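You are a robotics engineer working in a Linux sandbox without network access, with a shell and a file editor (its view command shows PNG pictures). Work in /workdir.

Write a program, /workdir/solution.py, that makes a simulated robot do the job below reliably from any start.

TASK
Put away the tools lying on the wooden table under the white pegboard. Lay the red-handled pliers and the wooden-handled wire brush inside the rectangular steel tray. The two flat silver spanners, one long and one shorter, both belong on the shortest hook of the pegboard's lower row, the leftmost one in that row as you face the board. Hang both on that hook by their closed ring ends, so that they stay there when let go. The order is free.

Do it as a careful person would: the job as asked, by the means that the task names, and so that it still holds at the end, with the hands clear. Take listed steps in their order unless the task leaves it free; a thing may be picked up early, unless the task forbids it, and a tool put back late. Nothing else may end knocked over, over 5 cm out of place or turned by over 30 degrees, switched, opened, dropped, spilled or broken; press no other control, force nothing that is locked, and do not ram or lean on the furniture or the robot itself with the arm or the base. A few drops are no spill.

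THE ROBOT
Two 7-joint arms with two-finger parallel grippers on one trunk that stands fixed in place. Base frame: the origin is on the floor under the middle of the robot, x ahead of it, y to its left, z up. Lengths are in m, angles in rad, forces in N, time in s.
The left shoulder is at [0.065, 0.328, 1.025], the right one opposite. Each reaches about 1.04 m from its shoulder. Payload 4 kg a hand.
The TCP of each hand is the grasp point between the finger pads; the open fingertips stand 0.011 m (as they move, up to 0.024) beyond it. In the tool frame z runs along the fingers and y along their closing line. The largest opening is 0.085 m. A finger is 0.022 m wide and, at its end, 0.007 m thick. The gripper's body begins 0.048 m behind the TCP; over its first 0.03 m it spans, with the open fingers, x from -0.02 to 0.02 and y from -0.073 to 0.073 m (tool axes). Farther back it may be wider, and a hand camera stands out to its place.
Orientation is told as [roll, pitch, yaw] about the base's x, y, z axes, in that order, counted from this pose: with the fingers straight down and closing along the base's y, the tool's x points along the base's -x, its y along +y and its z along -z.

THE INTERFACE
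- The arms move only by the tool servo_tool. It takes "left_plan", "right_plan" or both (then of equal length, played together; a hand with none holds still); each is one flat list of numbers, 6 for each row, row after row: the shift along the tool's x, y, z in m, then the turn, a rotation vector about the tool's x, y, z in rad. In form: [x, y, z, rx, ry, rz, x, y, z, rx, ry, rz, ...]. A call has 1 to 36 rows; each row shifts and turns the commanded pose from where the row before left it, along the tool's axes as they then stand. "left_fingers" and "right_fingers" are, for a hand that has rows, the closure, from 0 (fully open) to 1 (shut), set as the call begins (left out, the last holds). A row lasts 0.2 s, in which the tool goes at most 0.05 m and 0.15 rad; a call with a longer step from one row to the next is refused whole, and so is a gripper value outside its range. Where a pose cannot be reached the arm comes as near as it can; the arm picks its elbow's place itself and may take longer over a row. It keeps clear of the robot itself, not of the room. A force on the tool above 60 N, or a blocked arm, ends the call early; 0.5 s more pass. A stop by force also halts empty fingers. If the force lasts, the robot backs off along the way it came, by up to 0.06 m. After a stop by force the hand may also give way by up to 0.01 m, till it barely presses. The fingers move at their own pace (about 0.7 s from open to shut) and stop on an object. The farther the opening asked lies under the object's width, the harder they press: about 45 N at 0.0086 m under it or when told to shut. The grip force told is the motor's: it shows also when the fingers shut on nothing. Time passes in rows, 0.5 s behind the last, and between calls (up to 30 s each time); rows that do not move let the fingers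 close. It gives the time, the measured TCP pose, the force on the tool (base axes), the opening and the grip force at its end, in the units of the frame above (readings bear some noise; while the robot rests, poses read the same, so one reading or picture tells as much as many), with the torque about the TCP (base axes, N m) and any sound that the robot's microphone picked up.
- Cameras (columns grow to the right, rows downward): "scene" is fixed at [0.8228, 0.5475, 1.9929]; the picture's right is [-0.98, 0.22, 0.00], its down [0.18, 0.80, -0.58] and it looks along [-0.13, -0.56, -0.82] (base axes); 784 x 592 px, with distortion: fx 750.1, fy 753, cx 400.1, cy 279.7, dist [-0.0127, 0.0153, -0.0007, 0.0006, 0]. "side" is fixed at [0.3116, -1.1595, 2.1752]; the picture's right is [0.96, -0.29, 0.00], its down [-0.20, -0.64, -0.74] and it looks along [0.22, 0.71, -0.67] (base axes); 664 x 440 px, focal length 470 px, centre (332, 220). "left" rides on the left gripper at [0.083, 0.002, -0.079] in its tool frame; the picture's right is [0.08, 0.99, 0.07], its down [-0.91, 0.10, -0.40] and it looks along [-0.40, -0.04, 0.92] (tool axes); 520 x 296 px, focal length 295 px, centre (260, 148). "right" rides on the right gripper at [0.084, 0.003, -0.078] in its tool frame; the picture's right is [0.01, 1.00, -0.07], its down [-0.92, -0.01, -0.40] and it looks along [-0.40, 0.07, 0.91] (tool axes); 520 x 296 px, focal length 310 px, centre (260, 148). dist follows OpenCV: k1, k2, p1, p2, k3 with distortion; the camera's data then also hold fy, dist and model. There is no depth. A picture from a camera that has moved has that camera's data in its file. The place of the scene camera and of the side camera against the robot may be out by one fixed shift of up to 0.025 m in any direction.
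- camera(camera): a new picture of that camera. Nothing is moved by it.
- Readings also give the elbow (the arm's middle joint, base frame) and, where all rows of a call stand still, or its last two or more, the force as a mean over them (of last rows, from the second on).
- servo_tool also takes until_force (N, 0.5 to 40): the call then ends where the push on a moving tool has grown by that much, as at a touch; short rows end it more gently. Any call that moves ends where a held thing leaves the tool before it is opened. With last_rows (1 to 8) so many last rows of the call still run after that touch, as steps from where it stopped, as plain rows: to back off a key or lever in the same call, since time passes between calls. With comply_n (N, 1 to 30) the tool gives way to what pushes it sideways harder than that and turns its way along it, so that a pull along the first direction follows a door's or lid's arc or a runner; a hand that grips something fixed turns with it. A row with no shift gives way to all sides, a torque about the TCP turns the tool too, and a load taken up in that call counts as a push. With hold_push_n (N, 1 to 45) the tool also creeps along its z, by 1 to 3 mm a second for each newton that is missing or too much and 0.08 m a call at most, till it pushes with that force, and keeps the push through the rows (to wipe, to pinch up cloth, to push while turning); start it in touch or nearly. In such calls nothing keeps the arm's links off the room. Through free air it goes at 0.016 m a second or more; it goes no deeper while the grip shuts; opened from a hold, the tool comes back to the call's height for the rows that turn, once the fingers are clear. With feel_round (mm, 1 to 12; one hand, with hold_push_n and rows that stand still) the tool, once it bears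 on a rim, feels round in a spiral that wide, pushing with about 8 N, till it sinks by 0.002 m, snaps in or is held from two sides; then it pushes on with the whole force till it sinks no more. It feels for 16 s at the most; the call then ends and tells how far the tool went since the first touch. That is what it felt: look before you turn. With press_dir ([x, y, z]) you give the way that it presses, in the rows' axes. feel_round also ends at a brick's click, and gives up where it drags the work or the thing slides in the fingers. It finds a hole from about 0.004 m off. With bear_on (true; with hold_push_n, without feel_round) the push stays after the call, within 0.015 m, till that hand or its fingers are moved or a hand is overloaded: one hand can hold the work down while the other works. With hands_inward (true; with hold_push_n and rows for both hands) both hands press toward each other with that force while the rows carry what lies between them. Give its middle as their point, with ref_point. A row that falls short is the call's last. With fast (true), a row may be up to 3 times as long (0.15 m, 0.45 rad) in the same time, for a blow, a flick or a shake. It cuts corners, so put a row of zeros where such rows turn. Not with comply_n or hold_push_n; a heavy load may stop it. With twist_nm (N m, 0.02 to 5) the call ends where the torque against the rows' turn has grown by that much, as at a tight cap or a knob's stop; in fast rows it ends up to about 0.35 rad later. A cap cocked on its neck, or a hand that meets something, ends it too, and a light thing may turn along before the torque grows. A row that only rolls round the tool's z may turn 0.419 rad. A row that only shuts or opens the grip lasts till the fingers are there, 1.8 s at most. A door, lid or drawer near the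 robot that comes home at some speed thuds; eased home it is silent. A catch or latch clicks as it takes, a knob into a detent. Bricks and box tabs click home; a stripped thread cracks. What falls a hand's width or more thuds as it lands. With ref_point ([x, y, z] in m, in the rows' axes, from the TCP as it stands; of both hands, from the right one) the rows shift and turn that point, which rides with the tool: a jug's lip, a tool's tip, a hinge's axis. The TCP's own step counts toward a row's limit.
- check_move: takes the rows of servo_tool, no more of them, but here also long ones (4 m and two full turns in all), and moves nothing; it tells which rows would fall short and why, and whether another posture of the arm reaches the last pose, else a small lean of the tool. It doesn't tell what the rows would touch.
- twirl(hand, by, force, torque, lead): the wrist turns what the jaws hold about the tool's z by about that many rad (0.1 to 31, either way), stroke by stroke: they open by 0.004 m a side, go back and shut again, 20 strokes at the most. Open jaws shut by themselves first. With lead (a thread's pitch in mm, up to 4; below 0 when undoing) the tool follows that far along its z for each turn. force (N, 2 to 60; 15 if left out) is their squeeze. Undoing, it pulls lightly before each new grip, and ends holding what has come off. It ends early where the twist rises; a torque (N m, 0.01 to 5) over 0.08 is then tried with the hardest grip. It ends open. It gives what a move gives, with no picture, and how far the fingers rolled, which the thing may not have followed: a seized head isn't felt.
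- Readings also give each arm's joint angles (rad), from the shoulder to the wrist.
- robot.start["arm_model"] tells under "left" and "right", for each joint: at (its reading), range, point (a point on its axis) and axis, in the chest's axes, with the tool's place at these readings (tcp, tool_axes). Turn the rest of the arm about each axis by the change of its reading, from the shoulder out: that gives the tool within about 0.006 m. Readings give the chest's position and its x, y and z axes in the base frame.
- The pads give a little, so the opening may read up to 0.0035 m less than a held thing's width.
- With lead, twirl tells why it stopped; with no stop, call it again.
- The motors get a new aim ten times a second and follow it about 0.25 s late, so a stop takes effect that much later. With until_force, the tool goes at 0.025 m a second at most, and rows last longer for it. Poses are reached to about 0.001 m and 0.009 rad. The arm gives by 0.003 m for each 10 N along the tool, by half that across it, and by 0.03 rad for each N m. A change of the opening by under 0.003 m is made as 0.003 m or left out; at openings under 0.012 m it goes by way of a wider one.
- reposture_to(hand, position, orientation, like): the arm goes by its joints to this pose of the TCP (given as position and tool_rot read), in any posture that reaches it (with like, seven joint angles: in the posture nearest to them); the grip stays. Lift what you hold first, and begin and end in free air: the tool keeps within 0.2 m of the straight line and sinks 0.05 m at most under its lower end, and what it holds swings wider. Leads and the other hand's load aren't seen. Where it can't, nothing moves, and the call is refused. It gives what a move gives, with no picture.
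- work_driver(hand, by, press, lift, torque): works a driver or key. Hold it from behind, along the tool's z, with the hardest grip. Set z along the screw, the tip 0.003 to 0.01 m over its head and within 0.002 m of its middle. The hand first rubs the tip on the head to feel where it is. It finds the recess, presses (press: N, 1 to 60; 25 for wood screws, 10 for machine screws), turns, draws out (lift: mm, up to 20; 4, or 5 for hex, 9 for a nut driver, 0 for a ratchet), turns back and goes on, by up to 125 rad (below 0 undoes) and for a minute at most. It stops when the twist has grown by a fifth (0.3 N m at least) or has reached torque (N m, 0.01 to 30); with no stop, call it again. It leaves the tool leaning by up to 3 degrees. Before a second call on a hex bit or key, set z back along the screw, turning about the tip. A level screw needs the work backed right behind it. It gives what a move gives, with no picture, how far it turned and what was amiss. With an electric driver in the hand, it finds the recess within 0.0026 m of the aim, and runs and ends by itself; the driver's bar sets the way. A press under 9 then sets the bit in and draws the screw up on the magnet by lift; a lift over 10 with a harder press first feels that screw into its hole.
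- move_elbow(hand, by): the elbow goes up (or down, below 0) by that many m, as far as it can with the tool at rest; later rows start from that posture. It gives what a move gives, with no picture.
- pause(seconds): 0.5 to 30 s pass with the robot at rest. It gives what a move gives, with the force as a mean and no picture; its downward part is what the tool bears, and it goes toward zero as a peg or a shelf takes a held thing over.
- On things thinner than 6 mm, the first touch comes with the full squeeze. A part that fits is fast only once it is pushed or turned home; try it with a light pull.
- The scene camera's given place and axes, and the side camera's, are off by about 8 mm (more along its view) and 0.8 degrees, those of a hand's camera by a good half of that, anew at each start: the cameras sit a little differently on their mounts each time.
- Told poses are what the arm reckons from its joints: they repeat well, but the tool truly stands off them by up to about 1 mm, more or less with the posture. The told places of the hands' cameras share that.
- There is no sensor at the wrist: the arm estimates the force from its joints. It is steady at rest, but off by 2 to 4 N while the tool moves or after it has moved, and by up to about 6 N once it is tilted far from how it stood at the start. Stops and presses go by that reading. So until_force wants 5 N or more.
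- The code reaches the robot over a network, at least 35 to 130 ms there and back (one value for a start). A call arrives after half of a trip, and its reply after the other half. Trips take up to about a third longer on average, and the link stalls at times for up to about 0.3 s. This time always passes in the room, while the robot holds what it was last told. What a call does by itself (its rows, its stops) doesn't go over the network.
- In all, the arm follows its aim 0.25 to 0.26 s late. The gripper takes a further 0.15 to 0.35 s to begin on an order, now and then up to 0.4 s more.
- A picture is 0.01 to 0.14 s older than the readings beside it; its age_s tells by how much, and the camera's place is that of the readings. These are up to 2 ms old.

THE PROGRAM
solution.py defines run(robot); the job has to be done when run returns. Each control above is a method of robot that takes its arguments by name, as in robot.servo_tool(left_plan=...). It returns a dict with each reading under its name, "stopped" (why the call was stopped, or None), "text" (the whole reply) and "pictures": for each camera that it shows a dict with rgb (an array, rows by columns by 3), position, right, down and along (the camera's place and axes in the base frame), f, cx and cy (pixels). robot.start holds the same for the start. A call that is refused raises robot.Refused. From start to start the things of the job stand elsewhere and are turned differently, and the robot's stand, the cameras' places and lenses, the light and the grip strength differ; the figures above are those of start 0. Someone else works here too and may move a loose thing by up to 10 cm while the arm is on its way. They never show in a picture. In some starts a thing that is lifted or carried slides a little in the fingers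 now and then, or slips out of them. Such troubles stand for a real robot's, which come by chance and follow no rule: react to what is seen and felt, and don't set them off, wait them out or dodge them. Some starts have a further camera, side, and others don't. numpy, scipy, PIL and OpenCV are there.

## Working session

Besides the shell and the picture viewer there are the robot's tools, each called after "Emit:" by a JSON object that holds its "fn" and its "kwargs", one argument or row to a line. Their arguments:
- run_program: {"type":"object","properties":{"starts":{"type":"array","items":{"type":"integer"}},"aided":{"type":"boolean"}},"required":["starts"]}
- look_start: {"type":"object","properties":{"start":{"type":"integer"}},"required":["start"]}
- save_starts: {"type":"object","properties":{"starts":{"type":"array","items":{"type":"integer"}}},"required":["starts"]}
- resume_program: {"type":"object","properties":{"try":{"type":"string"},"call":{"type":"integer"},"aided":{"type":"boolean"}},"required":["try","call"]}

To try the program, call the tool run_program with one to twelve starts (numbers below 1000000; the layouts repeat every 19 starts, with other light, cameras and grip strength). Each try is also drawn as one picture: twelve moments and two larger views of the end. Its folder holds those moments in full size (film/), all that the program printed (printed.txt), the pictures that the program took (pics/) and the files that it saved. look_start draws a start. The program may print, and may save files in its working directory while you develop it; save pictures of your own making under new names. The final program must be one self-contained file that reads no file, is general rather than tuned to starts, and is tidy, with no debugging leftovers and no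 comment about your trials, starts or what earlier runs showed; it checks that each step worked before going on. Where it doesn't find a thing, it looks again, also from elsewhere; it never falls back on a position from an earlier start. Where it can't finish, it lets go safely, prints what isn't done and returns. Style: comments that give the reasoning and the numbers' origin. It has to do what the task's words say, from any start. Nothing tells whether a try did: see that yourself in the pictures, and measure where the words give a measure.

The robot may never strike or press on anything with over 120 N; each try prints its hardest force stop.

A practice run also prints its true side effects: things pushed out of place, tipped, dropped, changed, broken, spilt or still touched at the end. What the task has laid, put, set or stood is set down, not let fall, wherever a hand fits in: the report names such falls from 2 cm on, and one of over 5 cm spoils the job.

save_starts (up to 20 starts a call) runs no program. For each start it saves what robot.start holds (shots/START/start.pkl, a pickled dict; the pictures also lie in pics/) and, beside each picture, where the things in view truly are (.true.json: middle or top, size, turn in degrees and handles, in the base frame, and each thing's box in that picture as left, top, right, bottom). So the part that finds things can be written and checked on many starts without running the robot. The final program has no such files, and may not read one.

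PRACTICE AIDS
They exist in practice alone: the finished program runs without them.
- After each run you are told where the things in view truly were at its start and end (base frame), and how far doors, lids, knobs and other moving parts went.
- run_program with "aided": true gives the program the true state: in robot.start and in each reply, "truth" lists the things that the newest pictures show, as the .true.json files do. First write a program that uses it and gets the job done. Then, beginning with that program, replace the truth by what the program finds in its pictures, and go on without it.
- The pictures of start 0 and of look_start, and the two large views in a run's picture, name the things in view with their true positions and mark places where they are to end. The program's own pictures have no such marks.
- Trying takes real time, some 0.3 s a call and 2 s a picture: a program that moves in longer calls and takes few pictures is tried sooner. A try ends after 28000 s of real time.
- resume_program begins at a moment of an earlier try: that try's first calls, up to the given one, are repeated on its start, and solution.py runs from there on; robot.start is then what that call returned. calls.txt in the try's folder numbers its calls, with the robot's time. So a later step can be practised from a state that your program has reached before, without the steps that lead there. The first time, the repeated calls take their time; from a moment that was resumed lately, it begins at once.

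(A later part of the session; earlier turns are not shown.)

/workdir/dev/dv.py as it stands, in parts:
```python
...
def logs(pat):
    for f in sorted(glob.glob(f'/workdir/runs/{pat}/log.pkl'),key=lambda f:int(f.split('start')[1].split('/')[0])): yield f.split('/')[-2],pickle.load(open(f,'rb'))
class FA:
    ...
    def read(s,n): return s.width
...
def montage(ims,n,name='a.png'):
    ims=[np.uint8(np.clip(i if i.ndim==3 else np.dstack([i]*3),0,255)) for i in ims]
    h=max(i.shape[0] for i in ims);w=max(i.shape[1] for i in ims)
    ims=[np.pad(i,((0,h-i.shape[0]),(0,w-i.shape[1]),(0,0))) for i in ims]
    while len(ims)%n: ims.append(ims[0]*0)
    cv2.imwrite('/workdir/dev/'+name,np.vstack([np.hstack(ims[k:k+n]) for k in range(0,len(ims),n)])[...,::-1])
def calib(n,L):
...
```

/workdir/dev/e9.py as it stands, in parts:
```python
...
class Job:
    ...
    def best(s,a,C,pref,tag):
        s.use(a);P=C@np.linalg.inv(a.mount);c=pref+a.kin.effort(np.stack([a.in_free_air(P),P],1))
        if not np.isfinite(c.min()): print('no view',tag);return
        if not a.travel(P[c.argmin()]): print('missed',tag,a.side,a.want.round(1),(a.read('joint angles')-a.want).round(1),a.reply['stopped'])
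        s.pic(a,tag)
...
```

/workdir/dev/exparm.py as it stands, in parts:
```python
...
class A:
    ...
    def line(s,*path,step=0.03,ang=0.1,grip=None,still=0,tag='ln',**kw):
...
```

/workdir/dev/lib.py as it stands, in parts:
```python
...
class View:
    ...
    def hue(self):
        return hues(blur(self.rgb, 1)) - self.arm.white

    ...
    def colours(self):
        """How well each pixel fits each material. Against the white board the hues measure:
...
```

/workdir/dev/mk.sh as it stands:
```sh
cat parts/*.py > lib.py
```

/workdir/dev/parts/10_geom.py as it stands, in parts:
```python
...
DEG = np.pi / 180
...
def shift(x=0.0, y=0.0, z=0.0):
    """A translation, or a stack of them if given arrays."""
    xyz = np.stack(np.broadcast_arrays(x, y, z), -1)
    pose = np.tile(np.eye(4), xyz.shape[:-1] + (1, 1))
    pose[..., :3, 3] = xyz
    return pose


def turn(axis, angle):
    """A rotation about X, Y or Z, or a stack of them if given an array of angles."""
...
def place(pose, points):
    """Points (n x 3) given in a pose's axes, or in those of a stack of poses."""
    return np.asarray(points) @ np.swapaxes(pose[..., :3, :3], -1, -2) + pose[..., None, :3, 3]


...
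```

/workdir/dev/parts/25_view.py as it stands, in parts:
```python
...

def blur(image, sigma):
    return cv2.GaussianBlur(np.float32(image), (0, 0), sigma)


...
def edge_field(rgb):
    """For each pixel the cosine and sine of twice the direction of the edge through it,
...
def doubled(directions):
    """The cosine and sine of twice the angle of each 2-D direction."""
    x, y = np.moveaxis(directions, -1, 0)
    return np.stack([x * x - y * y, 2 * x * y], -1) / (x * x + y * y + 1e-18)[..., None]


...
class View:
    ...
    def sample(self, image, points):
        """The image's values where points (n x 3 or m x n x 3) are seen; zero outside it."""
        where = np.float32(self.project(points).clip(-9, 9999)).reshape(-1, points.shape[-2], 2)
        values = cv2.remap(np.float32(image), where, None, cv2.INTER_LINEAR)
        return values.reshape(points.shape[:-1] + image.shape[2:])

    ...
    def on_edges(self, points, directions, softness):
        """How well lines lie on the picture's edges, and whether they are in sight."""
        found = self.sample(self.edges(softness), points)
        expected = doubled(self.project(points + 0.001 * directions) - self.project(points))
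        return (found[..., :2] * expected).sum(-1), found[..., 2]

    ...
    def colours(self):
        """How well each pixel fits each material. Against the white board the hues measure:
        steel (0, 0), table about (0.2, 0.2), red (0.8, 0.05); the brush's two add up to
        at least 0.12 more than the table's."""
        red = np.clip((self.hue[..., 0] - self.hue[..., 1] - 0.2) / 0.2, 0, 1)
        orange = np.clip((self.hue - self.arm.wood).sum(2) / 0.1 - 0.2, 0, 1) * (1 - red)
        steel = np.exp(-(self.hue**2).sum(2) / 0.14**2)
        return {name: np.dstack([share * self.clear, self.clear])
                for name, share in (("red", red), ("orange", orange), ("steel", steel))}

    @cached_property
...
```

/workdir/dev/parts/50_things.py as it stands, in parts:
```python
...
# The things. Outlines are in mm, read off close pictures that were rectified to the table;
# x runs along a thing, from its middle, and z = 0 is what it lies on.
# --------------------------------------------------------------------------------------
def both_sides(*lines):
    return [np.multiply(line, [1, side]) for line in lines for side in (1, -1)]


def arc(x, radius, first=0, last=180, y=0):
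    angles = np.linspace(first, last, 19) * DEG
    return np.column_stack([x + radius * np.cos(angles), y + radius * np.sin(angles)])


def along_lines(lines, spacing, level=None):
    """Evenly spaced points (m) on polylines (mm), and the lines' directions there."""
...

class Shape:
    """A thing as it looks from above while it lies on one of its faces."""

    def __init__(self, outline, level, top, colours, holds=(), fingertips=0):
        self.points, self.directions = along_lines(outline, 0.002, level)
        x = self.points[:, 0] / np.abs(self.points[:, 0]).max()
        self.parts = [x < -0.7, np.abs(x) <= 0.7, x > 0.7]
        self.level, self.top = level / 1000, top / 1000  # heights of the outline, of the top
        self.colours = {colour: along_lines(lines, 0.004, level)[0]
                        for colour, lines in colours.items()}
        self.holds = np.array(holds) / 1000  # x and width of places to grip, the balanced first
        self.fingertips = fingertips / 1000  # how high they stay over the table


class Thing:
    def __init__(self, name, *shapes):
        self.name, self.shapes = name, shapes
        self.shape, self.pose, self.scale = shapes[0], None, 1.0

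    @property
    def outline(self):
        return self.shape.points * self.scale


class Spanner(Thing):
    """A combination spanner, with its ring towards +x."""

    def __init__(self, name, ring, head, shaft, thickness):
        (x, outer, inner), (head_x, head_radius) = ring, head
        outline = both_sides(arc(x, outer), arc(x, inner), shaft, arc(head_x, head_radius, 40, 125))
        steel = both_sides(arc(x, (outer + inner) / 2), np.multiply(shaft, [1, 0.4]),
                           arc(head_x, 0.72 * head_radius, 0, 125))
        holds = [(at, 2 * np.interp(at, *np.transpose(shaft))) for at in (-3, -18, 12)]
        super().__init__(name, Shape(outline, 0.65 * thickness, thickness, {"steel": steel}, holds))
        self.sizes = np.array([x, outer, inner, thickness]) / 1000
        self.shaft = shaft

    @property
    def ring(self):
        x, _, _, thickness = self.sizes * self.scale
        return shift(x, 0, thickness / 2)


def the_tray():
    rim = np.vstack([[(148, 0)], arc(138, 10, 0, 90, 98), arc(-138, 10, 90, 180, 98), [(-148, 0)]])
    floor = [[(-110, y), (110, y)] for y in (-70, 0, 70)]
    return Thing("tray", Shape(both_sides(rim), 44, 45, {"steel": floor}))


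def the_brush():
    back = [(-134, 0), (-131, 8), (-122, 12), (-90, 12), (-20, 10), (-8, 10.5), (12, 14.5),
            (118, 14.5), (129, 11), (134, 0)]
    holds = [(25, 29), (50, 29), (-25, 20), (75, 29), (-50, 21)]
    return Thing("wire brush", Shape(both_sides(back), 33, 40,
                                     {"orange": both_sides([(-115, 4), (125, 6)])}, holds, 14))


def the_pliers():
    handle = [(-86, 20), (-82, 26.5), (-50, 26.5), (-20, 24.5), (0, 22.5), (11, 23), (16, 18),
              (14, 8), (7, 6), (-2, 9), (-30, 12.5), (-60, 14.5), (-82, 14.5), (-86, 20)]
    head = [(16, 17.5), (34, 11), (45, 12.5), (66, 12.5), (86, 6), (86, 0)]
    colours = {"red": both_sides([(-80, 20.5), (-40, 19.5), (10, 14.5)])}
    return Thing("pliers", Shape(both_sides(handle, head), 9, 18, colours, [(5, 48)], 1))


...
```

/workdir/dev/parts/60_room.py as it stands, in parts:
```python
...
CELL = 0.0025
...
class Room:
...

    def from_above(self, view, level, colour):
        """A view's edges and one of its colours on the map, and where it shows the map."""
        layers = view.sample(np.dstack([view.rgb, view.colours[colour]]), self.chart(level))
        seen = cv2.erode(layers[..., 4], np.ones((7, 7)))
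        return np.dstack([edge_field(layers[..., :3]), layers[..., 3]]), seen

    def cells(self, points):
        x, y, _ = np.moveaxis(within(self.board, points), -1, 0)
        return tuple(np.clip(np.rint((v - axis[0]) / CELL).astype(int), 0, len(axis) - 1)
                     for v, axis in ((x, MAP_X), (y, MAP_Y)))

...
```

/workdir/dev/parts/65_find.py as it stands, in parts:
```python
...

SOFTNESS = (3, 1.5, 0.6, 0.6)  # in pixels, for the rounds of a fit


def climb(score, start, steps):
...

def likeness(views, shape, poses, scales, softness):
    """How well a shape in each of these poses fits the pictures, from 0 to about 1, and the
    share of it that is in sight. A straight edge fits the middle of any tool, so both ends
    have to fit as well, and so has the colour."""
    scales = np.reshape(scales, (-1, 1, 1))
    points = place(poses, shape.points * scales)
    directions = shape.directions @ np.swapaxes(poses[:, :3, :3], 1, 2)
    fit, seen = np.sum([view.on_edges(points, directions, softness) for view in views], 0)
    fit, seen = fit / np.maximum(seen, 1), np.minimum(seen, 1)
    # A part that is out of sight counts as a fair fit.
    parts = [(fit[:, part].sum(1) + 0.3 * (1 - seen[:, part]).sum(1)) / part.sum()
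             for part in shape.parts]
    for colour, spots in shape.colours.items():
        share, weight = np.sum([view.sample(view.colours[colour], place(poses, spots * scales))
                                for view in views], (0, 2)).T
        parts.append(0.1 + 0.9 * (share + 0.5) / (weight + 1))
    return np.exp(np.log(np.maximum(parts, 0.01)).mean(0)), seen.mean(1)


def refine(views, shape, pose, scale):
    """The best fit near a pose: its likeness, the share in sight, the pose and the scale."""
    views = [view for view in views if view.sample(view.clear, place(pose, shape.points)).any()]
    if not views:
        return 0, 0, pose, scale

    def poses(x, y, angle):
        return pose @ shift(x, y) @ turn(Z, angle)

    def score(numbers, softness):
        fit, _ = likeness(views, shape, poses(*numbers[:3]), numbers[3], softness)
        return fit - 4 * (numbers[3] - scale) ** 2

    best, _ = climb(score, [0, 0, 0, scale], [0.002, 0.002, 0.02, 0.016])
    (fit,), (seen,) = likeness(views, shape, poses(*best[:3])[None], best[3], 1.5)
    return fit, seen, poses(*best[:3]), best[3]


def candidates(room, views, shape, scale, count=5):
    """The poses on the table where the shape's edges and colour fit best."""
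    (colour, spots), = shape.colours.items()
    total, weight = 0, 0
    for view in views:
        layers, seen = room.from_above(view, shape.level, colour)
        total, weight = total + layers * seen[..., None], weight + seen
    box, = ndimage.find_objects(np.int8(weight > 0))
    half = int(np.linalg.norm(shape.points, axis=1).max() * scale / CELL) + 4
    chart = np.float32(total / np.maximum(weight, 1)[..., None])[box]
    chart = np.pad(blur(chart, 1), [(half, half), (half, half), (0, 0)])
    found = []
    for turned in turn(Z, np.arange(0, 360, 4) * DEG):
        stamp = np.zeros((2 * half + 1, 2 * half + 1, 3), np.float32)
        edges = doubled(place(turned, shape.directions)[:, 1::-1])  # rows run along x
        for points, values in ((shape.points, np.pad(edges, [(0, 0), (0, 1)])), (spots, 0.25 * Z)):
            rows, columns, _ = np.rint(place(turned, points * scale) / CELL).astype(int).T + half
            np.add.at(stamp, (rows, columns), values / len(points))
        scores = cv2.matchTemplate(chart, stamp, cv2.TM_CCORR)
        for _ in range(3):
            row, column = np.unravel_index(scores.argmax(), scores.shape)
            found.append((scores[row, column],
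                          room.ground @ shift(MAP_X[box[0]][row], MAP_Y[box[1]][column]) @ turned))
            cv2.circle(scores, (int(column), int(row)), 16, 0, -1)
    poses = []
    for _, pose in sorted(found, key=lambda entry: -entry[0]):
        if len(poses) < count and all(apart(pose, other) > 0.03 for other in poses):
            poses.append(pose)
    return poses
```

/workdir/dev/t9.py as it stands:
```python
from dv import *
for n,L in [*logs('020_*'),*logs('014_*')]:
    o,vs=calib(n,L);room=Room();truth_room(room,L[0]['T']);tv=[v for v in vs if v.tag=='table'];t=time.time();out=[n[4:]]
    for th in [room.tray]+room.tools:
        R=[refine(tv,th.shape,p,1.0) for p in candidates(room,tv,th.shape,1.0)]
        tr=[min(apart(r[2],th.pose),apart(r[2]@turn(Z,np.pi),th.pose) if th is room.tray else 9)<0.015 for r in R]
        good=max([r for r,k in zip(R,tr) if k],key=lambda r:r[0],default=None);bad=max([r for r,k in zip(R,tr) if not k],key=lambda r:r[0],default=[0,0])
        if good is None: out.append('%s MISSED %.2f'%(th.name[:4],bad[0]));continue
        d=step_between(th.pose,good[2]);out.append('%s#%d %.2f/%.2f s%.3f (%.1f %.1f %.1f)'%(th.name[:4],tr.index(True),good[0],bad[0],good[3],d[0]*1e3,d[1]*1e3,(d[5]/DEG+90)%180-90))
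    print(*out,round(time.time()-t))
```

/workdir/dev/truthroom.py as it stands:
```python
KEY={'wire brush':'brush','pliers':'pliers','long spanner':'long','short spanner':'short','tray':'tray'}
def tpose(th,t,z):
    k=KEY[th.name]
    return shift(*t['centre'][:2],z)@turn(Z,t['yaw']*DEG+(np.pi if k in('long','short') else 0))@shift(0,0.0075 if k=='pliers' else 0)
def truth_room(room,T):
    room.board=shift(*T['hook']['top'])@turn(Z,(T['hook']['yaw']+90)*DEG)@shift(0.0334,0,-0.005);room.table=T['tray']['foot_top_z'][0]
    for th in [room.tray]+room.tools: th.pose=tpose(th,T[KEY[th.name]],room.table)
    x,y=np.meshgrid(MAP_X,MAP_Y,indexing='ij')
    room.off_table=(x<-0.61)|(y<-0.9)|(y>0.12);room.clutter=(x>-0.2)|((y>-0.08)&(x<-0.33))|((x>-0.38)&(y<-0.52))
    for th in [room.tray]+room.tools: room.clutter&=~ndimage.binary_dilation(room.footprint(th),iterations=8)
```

```bash
cd /workdir/dev; cat > t12.py <<'E'
from dv import *
ims=[]
for n,L in logs('0[12]*'):
    for i,c in enumerate(L):
        if isinstance(c,dict) and c.get('tag')=='lost':
            t=c['truth'].get('brush',{});print(n,i,L[i-1]['tag'],t.get('size'),t.get('foot_top_z'))
            if 'brush' in L[i-1]['tag']: ims+=[L[i-2]['rgb'],L[i-1]['rgb'],L[i+1]['rgb']]
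montage(ims[:15],3)
E
python t12.py; cat /workdir/runs/016_start1/printed.txt | head -30; ls /workdir/runs/016_start1/ /workdir/runs/016_start1/pics | head -40
```

```text
014_start1 38 long closed [0.266, 0.03, 0.04] [0.769, 0.81]
014_start1 54 short closed [0.266, 0.03, 0.04] [0.769, 0.81]
014_start1 58 short closed [0.266, 0.03, 0.04] [0.769, 0.81]
020_start41 34 long closed [0.266, 0.03, 0.04] [0.759, 0.799]
020_start41 46 short closed [0.266, 0.03, 0.04] [0.759, 0.799]
020_start41 50 short closed [0.266, 0.03, 0.04] [0.759, 0.799]
020_start42 28 brush closed [0.266, 0.03, 0.04] [0.758, 0.798]
020_start53 24 brush closed [0.266, 0.03, 0.04] [0.767, 0.808]
up@1 [ -1. -50.  -0.] | up@3 [ -1. -99.  -0.] | LOST

up@2 [  -1. -100.   -0.] | LOST
up@2 [-15. -92.  -0.] | LOST
mv@8 [-3. -6.  3.]
up@3 [  -0. -100.    0.] | LOST
up@5 [ -29. -199.    0.] | LOST
mv@16 [-1. -4.  1.]
/workdir/runs/016_start1/:
calls.txt
film
film.png
pics
printed.txt
solution.py

/workdir/runs/016_start1/pics:
000_left.json
000_left.png
000_right.json
000_right.png
000_scene.json
000_scene.png
000_side.json
000_side.png
009_left.json
009_left.png
015_left.json
015_left.png
023_left.json
023_left.png
041_left.json
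041_left.png
048_left.json
048_left.png
054_left.json
054_left.png
062_left.json
062_left.png
068_left.json
068_left.png
075_left.json
075_left.png
094_left.json
094_left.png
101_left.json
101_left.png
107_left.json
```

View /workdir/dev/a.png

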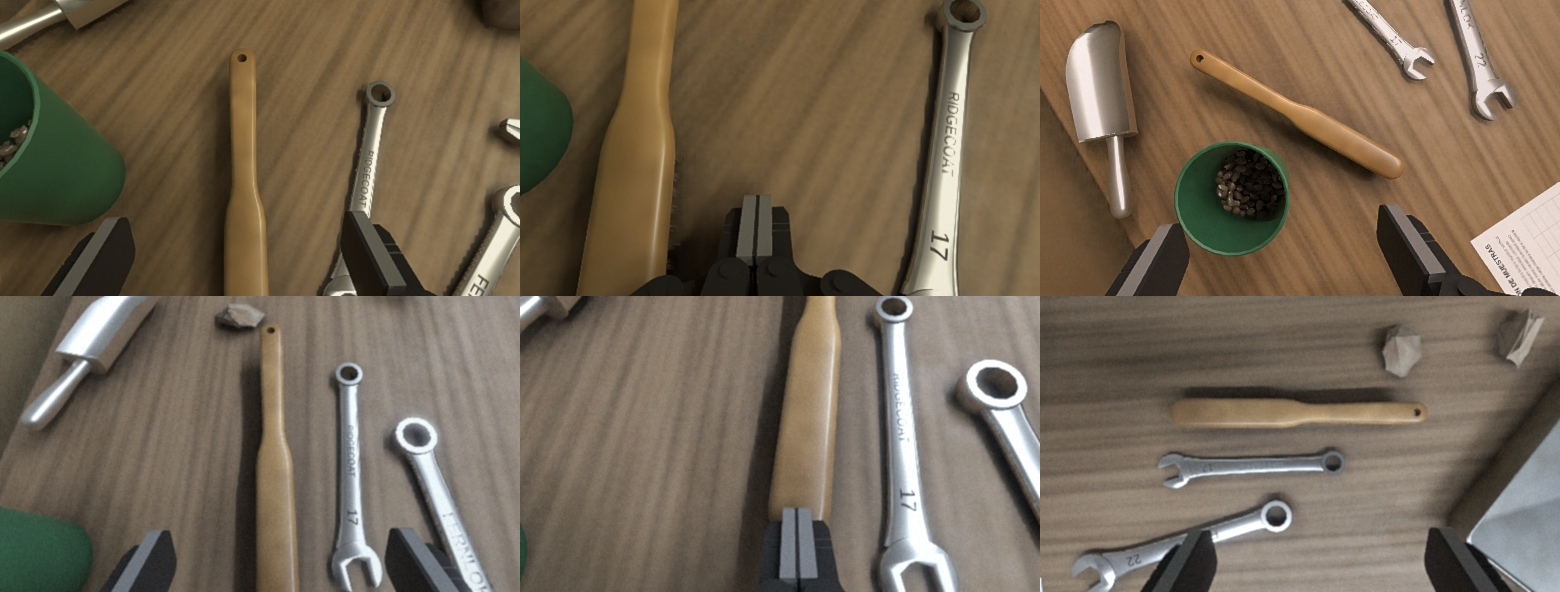

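```bash
cd /workdir/dev; cat > t12.py <<'E'
from dv import *
fs=sorted(glob.glob('/workdir/runs/016_start1*/pics/*_[lr]*.png'));print(len(fs))
ims=[]
for f in fs:
    im=cv2.resize(cv2.imread(f)[...,::-1],None,fx=.4,fy=.4,interpolation=cv2.INTER_AREA).copy();cv2.putText(im,f.split('start')[1].replace('/pics/',' ')[:-4],(2,10),0,.35,(0,255,0));ims.append(im)
montage(ims,8)
E
python t12.py
```

```text
36
```

View /workdir/dev/a.png

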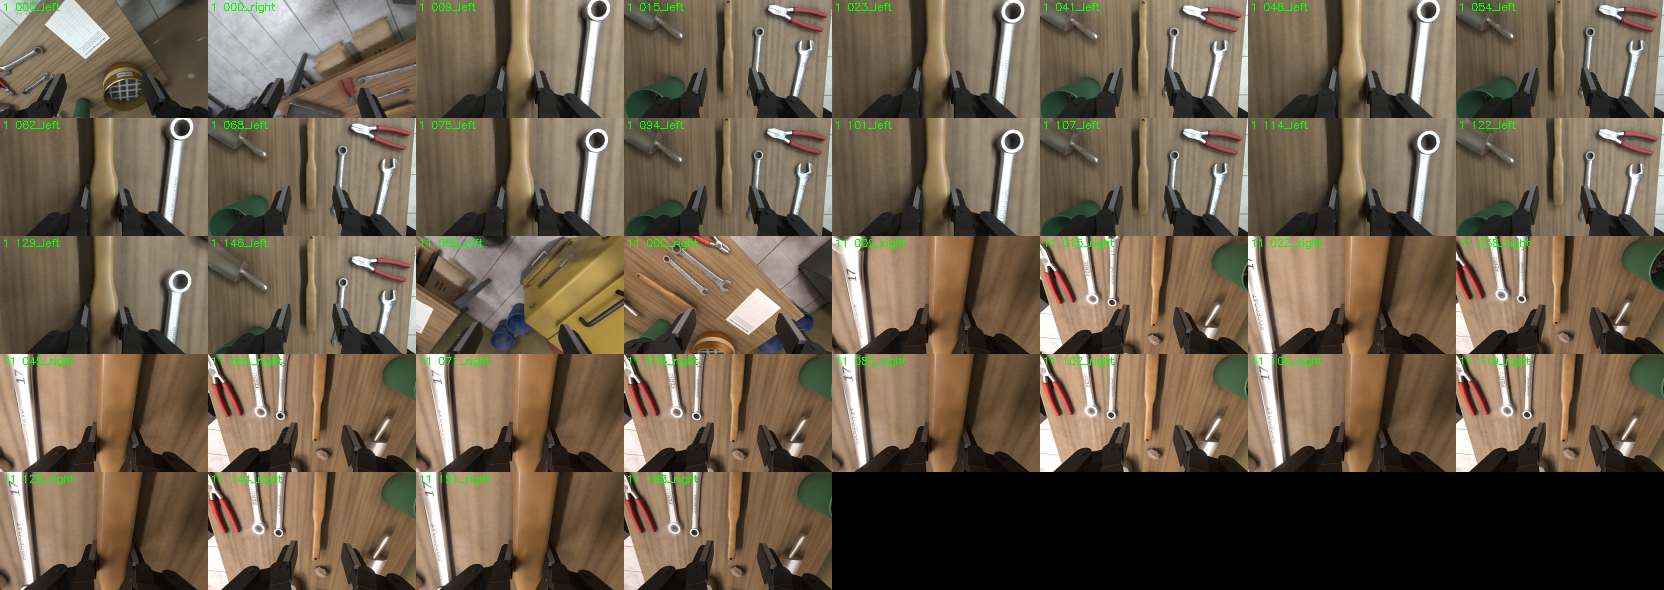

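```bash
cd /workdir/dev; python - <<'E'
s=open('parts/50_things.py').read()
s=s.replace('''    return [np.multiply(line, [1, side]) for line in lines for side in (1, -1)]''','''    return [np.multiply(line, [1, side])[::side] for line in lines for side in (1, -1)]''')
s=s.replace("def arc(x, radius, first=0, last=180, y=0):","def arc(x, radius, first, last, y=0):")
s=s.replace("# x runs along a thing, from its middle, and z = 0 is what it lies on.","# x runs along a thing, from its middle, and z = 0 is what it lies on. Seen from above, the\n# thing is to the right of each line.")
a=s.index('class Shape:');b=s.index('class Thing:')
s=s[:a]+'''class Shape:
    """A thing as it looks from above while it lies on one of its faces."""

    def __init__(self, outline, level, top, holds=(), fingertips=0):
        lines = [along_lines(lines, 0.0025, level) for lines in outline.values()]
        self.points, self.directions = np.hstack(lines)
        self.colours = np.repeat(list(outline), [len(points) for points, _ in lines])
        self.outward = np.cross(Z, self.directions)
        x = self.points[:, 0] / np.abs(self.points[:, 0]).max()
        self.parts = [x < -0.7, np.abs(x) <= 0.7, x > 0.7]
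        self.level, self.top = level / 1000, top / 1000  # heights of the outline, of the top
        self.holds = np.array(holds) / 1000  # x and width of places to grip, the balanced first
        self.fingertips = fingertips / 1000  # how high they stay over the table


'''+s[b:]
a=s.index('class Spanner(Thing)')
s=s[:a]+'''class Spanner(Thing):
    """A combination spanner, with its ring towards +x. Its jaw slants to either side,
    depending on the face it lies on, so of that only the throat is drawn."""

    def __init__(self, name, ring, head, shaft, thickness):
        (x, outer, inner), (head_x, head_radius) = ring, head
        outline = both_sides(arc(head_x, head_radius, 130, 40), shaft, arc(x, outer, 135, 0),
                             arc(x, inner, 0, 180), arc(head_x - 2, inner - 1, 0, 80))
        holds = [(at, 2 * np.interp(at, *np.transpose(shaft)) + 1) for at in (-3, -18, 12)]
        super().__init__(name, Shape({STEEL: outline}, 0.6 * thickness, thickness, holds))
        self.sizes = np.array([x, outer, inner, thickness]) / 1000
        self.shaft = shaft

    @property
    def ring(self):
        x, _, _, thickness = self.sizes * self.scale
        return shift(x, 0, thickness / 2)


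def the_tray():
    rim = [(-149, 0), *arc(-139, 10, 180, 90, 99), *arc(139, 10, 90, 0, 99), (149, 0)]
    return Thing("tray", Shape({STEEL: both_sides(rim)}, 44, 45))


def the_brush():
    back = [(-133, 0), (-131, 7), (-122, 11.5), (-90, 12), (-20, 10), (-8, 10.5), (12, 14.5),
            (118, 14.5), (129, 11), (133, 0)]
    holds = [(25, 30), (50, 30), (-25, 20.5), (75, 30), (-50, 21.5)]
    return Thing("wire brush", Shape({ORANGE: both_sides(back, arc(-123, 4, 0, 180))}, 33, 40, holds, 14))


def the_pliers():
    handle = [(-86, 20), (-82, 26.5), (-50, 26.5), (-20, 24.5), (0, 22.5), (11, 23), (16, 18),
              (14, 8), (7, 6), (-2, 9), (-30, 12.5), (-60, 14.5), (-82, 14.5), (-86, 20)]
    head = [(16, 17.5), (34, 11), (45, 12.5), (66, 12.5), (86, 6), (86, 0)]
    return Thing("pliers", Shape({RED: both_sides(handle), STEEL: both_sides(head)}, 9, 18, [(5, 48)], 1))


def the_spanners():
    long = [(-86, 15.5), (-70, 12.7), (-40, 11.4), (0, 11), (70, 10.4), (90, 10.8), (101, 12.5)]
    short = [(-72, 12), (-58, 10), (-33, 9), (0, 8.6), (58, 8.3), (74, 8.6), (83, 10)]
    return (Spanner("long spanner", (115, 17.5, 11.6), (-107, 25), long, 14),
            Spanner("short spanner", (94.5, 13.7, 9), (-88, 19.5), short, 11))


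'''
open('parts/50_things.py','w').write(s)
s=open('parts/25_view.py').read()
s=s.replace('''        return {name: np.dstack([share * self.clear, self.clear])
                for name, share in (("red", red), ("orange", orange), ("steel", steel))}''','''        return np.dstack([steel, orange, red])''')
s=s.replace('''

def blur(''','''
STEEL, ORANGE, RED = range(3)  # the layers of View.colours


def blur(''',1)
open('parts/25_view.py','w').write(s)
s=open('parts/60_room.py').read()
a=s.index('    def from_above');b=s.index('    def cells')
s=s[:a]+'''    def from_above(self, view, level):
        """A view's edges and colours on the map, and where it shows the map."""
        layers = view.sample(np.dstack([view.rgb, view.colours, view.clear]), self.chart(level))
        seen = cv2.erode(layers[..., 6], np.ones((7, 7)))
        return np.dstack([edge_field(layers[..., :3]), layers[..., 3:6]]), seen

'''+s[b:]
open('parts/60_room.py','w').write(s)
s=open('parts/65_find.py').read()
a=s.index('def likeness');b=s.index('def refine')
s=s[:a]+'''def likeness(views, shape, poses, scales, softness):
    """How well a shape in each of these poses fits the pictures, from 0 to about 1, and the
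    share of it that is in sight. Each point of the outline is to have the thing's colour on
    its inner side, and there an edge or the end of that colour; shadows have only edges."""
    scaled = shape.points * np.reshape(scales, (-1, 1, 1))
    points, inside, outside = (place(poses, scaled + side * ASIDE * shape.outward)
                               for side in (0, -1, 1))
    directions = shape.directions @ np.swapaxes(poses[:, :3, :3], 1, 2)
    own = np.eye(3)[shape.colours]
    fit, seen = 0, 0
    for view in views:
        edge, sight = view.on_edges(points, directions, softness)
        inner, outer = ((view.sample(view.colours, side) * own).sum(-1) for side in (inside, outside))
        fit = fit + sight * (edge * (0.25 + 0.45 * inner) + 0.5 * (inner - outer))
        seen = seen + sight
    # What is out of sight counts as a poor fit. Two straight edges fit the middle of any
    # tool, so the ends have to fit by themselves.
    fit = fit / np.maximum(seen, 1) + 0.25 * np.clip(1 - seen, 0, 1)
    parts = [fit[:, part].mean(1).clip(0.01) for part in shape.parts]
    return np.cbrt(np.prod(parts, 0)), np.minimum(seen, 1).mean(1)


'''+s[b:]
s=s.replace('''for the rounds of a fit
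''','''for the rounds of a fit
ASIDE = 0.003  # how far from an outline its two sides' colours are read; half a ring's wall
''')
a=s.index('def candidates');b=s.index("        scores = cv2.matchT")
s=s[:a]+'''def candidates(room, views, shape, scale, count=5):
    """The poses on the table where the shape's edges and colours fit best."""
    used = [0, 1, *np.unique(shape.colours) + 2]
    total, weight = 0, 0
    for view in views:
        layers, seen = room.from_above(view, shape.level)
        total, weight = total + layers[..., used] * seen[..., None], weight + seen
    box, = ndimage.find_objects(np.int8(weight > 0))
    half = int(np.linalg.norm(shape.points, axis=1).max() * scale / CELL) + 4
    chart = np.float32(total / np.maximum(weight, 1)[..., None])[box]
    chart = np.pad(blur(chart, 1), [(half, half), (half, half), (0, 0)])
    shares = sum(part / part.sum() for part in shape.parts)[:, None]
    own = np.eye(5)[shape.colours + 2]
    found = []
    for turned in turn(Z, np.arange(0, 360, 4) * DEG):
        stamp = np.zeros((2 * half + 1, 2 * half + 1, len(used)), np.float32)
        edges = doubled(place(turned, shape.directions)[:, 1::-1]) @ np.eye(2, 5)  # rows run along x
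        for side, values in ((0, edges), (-1, 1.1 * own), (1, -0.9 * own)):
            points = place(turned, shape.points * scale + side * ASIDE * shape.outward)
            rows, columns, _ = np.rint(points / CELL).astype(int).T + half
            np.add.at(stamp, (rows, columns), values[:, used] * shares)
'''+s[b:]
open('parts/65_find.py','w').write(s)
E
sh mk.sh; python t9.py
```

```text
start40 tray#0 0.52/0.31 s0.994 (-3.3 -3.6 0.3) wire#0 0.51/0.44 s1.002 (-7.3 -1.9 0.0) plie#0 0.73/0.33 s1.024 (-0.5 0.1 -0.6) long#0 0.56/0.26 s1.012 (-2.3 1.5 0.1) shor#0 0.57/0.35 s1.002 (0.8 1.7 -0.9) 15
start41 tray#0 0.62/0.29 s1.010 (1.2 -0.8 0.3) wire#1 0.45/0.49 s1.030 (-1.3 1.0 0.3) plie#0 0.74/0.35 s1.012 (-1.2 -1.5 -0.7) long#0 0.54/0.27 s1.004 (-2.4 -1.2 0.3) shor#0 0.50/0.34 s0.998 (-1.6 1.5 0.3) 14
start42 tray#0 0.51/0.13 s0.978 (-5.7 -0.9 -0.0) wire#0 0.43/0.44 s0.992 (1.7 -7.2 0.1) plie#0 0.78/0.22 s1.000 (0.7 0.2 -0.4) long#0 0.62/0.31 s1.000 (-1.3 0.4 0.4) shor#0 0.61/0.37 s1.000 (-1.3 0.3 0.0) 16
start43 tray#0 0.64/0.25 s1.008 (-0.1 0.8 0.4) wire#1 0.35/0.50 s1.018 (-2.2 2.4 1.4) plie#0 0.78/0.30 s1.020 (1.5 -0.0 -0.7) long#0 0.64/0.28 s1.016 (-1.5 0.2 -0.1) shor#0 0.57/0.42 s1.004 (-1.1 0.4 -0.1) 14
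start47 tray#0 0.68/0.16 s1.014 (0.9 -0.2 0.0) wire#1 0.28/0.34 s1.022 (-1.6 -2.6 3.7) plie#0 0.81/0.43 s1.022 (0.3 -0.1 -0.3) long#0 0.59/0.32 s1.008 (-0.6 0.1 0.3) shor#0 0.52/0.35 s1.002 (-1.0 0.1 0.6) 14
start48 tray#0 0.65/0.28 s1.016 (-0.2 0.8 -0.1) wire MISSED 0.48 plie#0 0.78/0.45 s1.014 (0.9 1.1 1.0) long#0 0.55/0.29 s1.004 (-1.6 0.1 0.6) shor#0 0.53/0.31 s0.992 (-1.3 -0.4 0.3) 16
start51 tray#0 0.68/0.12 s0.994 (-1.2 0.5 0.1) wire#1 0.36/0.38 s0.942 (-7.3 -6.8 0.6) plie#0 0.81/0.42 s1.016 (1.3 -0.1 -0.3) long#0 0.60/0.33 s1.000 (-0.5 0.2 -0.0) shor#0 0.57/0.38 s0.996 (-0.7 -0.3 0.6) 14
start53 tray#0 0.68/0.17 s1.018 (0.4 1.1 0.1) wire#1 0.46/0.52 s1.024 (-4.1 -1.2 -1.7) plie#0 0.78/0.29 s1.020 (-0.7 -1.5 -1.1) long#0 0.47/0.27 s1.022 (-4.0 -0.3 -0.3) shor#0 0.46/0.33 s1.008 (-1.1 -1.5 0.1) 15
start1 tray#0 0.59/0.31 s0.990 (1.7 2.3 -0.4) wire#1 0.42/0.50 s1.004 (-6.4 -2.4 -1.9) plie#0 0.75/0.26 s1.008 (0.4 -1.4 -0.6) long#0 0.60/0.32 s1.014 (-3.0 0.4 -0.6) shor#0 0.58/0.35 s1.002 (0.7 -0.6 -0.0) 15
start11 tray#0 0.66/0.12 s1.008 (-0.6 1.9 -0.3) wire#1 0.47/0.50 s1.024 (-2.0 -2.1 -1.1) plie#0 0.78/0.29 s1.020 (0.2 0.2 0.9) long#0 0.59/0.29 s1.002 (-1.8 0.3 -0.0) shor#0 0.57/0.34 s0.998 (-1.1 -0.4 0.9) 14
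```

```bash
cd /workdir/dev; cat > t10.py <<'E'
from dv import *
ims=[]
for n,L in [*logs('020_*4[0238]'),*logs('020_*51')]:
    o,vs=calib(n,L);v=[v for v in vs if v.tag=='brush'][0] if n[-1] not in '02' else [v for v in vs if v.tag=='table'][3]
    ims+=[v.rgb,v.colours[...,::-1]*255,np.dstack([v.hue[...,0]*700,v.hue[...,1]*600,v.hue[...,0]*0])]
montage(ims,3)
E
python t10.py
```

```text
(no output)
```

View /workdir/dev/a.png

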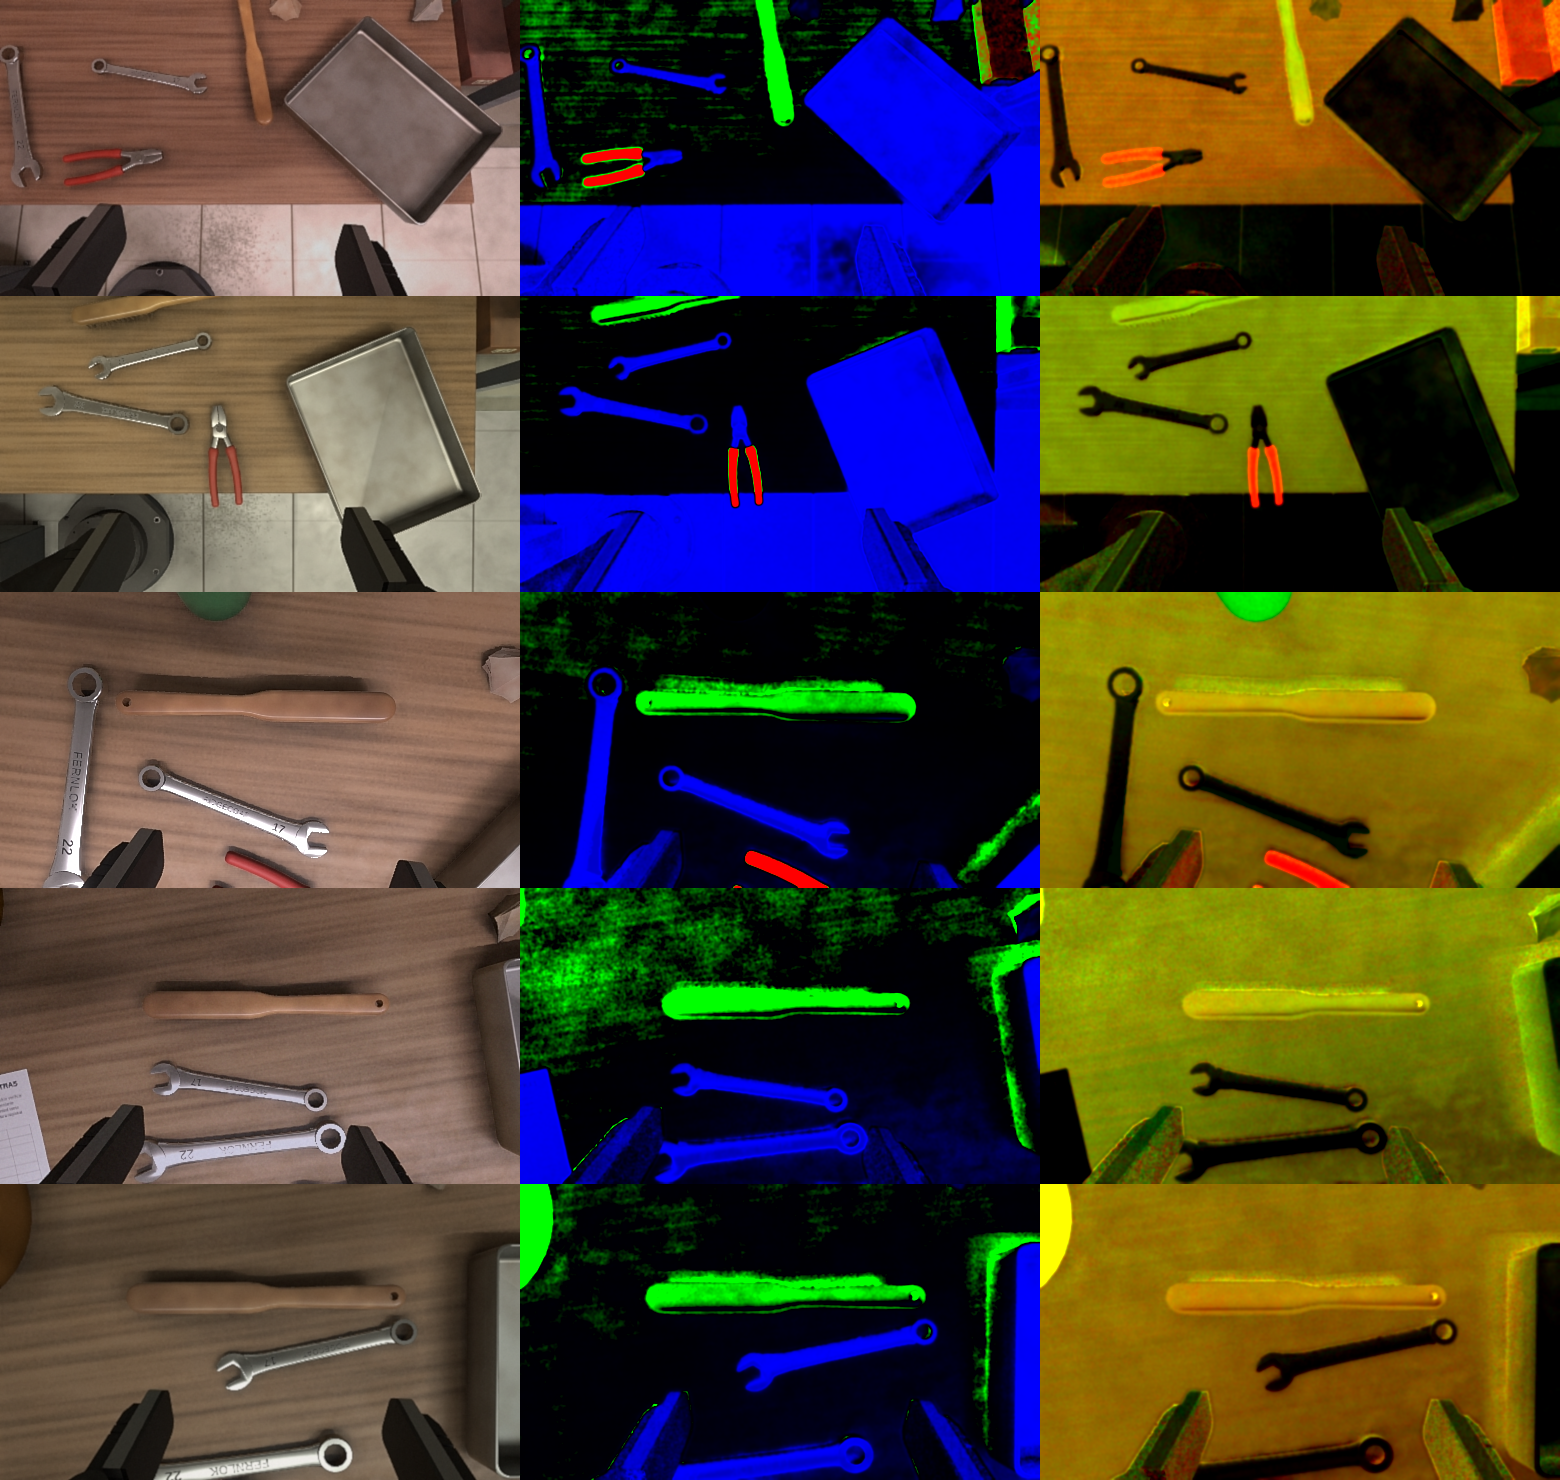

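```bash
cd /workdir/dev; python - <<'E'
s=open('parts/25_view.py').read()
a=s.index('        """How well each pixel fits each');b=s.index('        return np.dstack([steel')
s=s[:a]+'''        """How well each pixel fits each material. Against the white board the hues measure:
        steel (0, 0), table about (0.2, 0.2), red (0.8, 0.05). The brush has nearly the
        table's hue, but half as much again of it."""
        steel = np.exp(-(self.hue**2).sum(2) / 0.14**2)
        red = np.clip((self.hue[..., 0] - self.hue[..., 1] - 0.2) / 0.2, 0, 1)
        warm = blur(self.rgb[..., 0], 1) * (1 - np.exp(-self.hue.sum(2))).clip(0)
        table = np.maximum(cv2.medianBlur(np.uint8(warm), 151), np.median(np.r_[1, warm[steel < 0.3]]))
        orange = np.clip((warm / table - 1.05) / 0.25, 0, 1) * (1 - red)
'''+s[b:]
open('parts/25_view.py','w').write(s)
s=open('parts/65_find.py').read()
s=s.replace("fit - 4 * (numbers[3] - scale) ** 2","fit - 25 * (numbers[3] - scale) ** 2")
open('parts/65_find.py','w').write(s)
E
sh mk.sh; python t9.py; python t10.py
```

```text
start40 tray#0 0.53/0.31 s0.996 (-3.3 -3.6 0.3) wire#0 0.75/0.52 s1.010 (-1.1 -1.9 -0.4) plie#0 0.72/0.33 s1.018 (-0.5 0.1 -0.4) long#0 0.56/0.26 s1.012 (-2.3 1.5 0.1) shor#0 0.57/0.35 s1.002 (0.8 1.7 -0.9) 15
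start41 tray#0 0.62/0.30 s1.008 (1.2 -0.5 0.3) wire#0 0.61/0.47 s1.008 (-2.5 1.7 0.7) plie#0 0.74/0.32 s1.010 (-1.2 -1.5 -0.7) long#0 0.54/0.27 s1.002 (-2.7 -1.2 0.4) shor#0 0.50/0.34 s0.998 (-1.6 1.5 0.3) 14
start42 tray#0 0.46/0.13 s0.996 (-2.1 -2.8 -0.1) wire#0 0.59/0.46 s1.014 (-3.5 0.2 0.6) plie#0 0.78/0.22 s1.000 (0.7 0.2 -0.4) long#0 0.62/0.31 s1.000 (-1.3 0.4 0.4) shor#0 0.61/0.37 s1.000 (-1.3 0.3 0.0) 14
start43 tray#0 0.64/0.25 s1.008 (-0.1 0.8 0.4) wire#0 0.46/0.34 s1.000 (0.1 -1.1 -0.9) plie#0 0.78/0.29 s1.014 (1.7 -0.0 -0.7) long#0 0.64/0.28 s1.014 (-1.5 0.2 -0.1) shor#0 0.57/0.41 s1.004 (-1.1 0.4 -0.1) 13
start47 tray#0 0.69/0.16 s1.012 (0.9 0.1 0.0) wire#0 0.63/0.46 s1.004 (-3.1 0.3 1.0) plie#0 0.80/0.35 s1.018 (0.5 -0.1 -0.3) long#0 0.59/0.32 s1.006 (-0.6 0.1 0.3) shor#0 0.52/0.35 s1.002 (-1.0 0.1 0.6) 14
start48 tray#0 0.65/0.28 s1.014 (-0.2 0.8 -0.1) wire#0 0.63/0.48 s1.008 (-2.9 1.3 0.7) plie#0 0.78/0.38 s1.012 (0.6 1.1 1.0) long#0 0.55/0.29 s1.004 (-1.6 0.1 0.6) shor#0 0.53/0.31 s0.996 (-0.8 -0.4 0.1) 15
start51 tray#0 0.68/0.12 s0.994 (-1.2 0.5 0.1) wire#0 0.46/0.34 s0.990 (-2.6 0.8 0.3) plie#0 0.81/0.42 s1.012 (1.6 -0.1 -0.3) long#0 0.60/0.33 s1.000 (-0.5 0.2 -0.0) shor#0 0.57/0.37 s0.996 (-0.7 -0.3 0.6) 13
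start53 tray#0 0.68/0.17 s1.018 (0.4 1.1 0.1) wire#0 0.66/0.50 s1.020 (-3.7 2.1 -0.0) plie#0 0.78/0.29 s1.016 (-0.7 -1.5 -1.1) long#0 0.48/0.27 s1.018 (-3.8 -0.3 -0.3) shor#0 0.46/0.31 s1.006 (-1.1 -1.5 0.1) 15
start1 tray#0 0.59/0.31 s0.990 (1.7 2.3 -0.4) wire#0 0.59/0.49 s1.002 (-3.0 0.3 0.0) plie#0 0.75/0.26 s1.004 (0.6 -1.4 -0.6) long#0 0.60/0.32 s1.010 (-2.7 0.4 -0.6) shor#0 0.58/0.34 s1.002 (0.7 -0.6 -0.0) 15
start11 tray#0 0.66/0.12 s1.008 (-0.6 1.9 -0.3) wire#0 0.74/0.54 s1.012 (-2.5 0.3 0.6) plie#0 0.78/0.29 s1.014 (0.5 0.2 0.9) long#0 0.59/0.30 s1.002 (-1.8 0.3 -0.0) shor#0 0.57/0.34 s0.998 (-1.1 -0.4 0.9) 13
```

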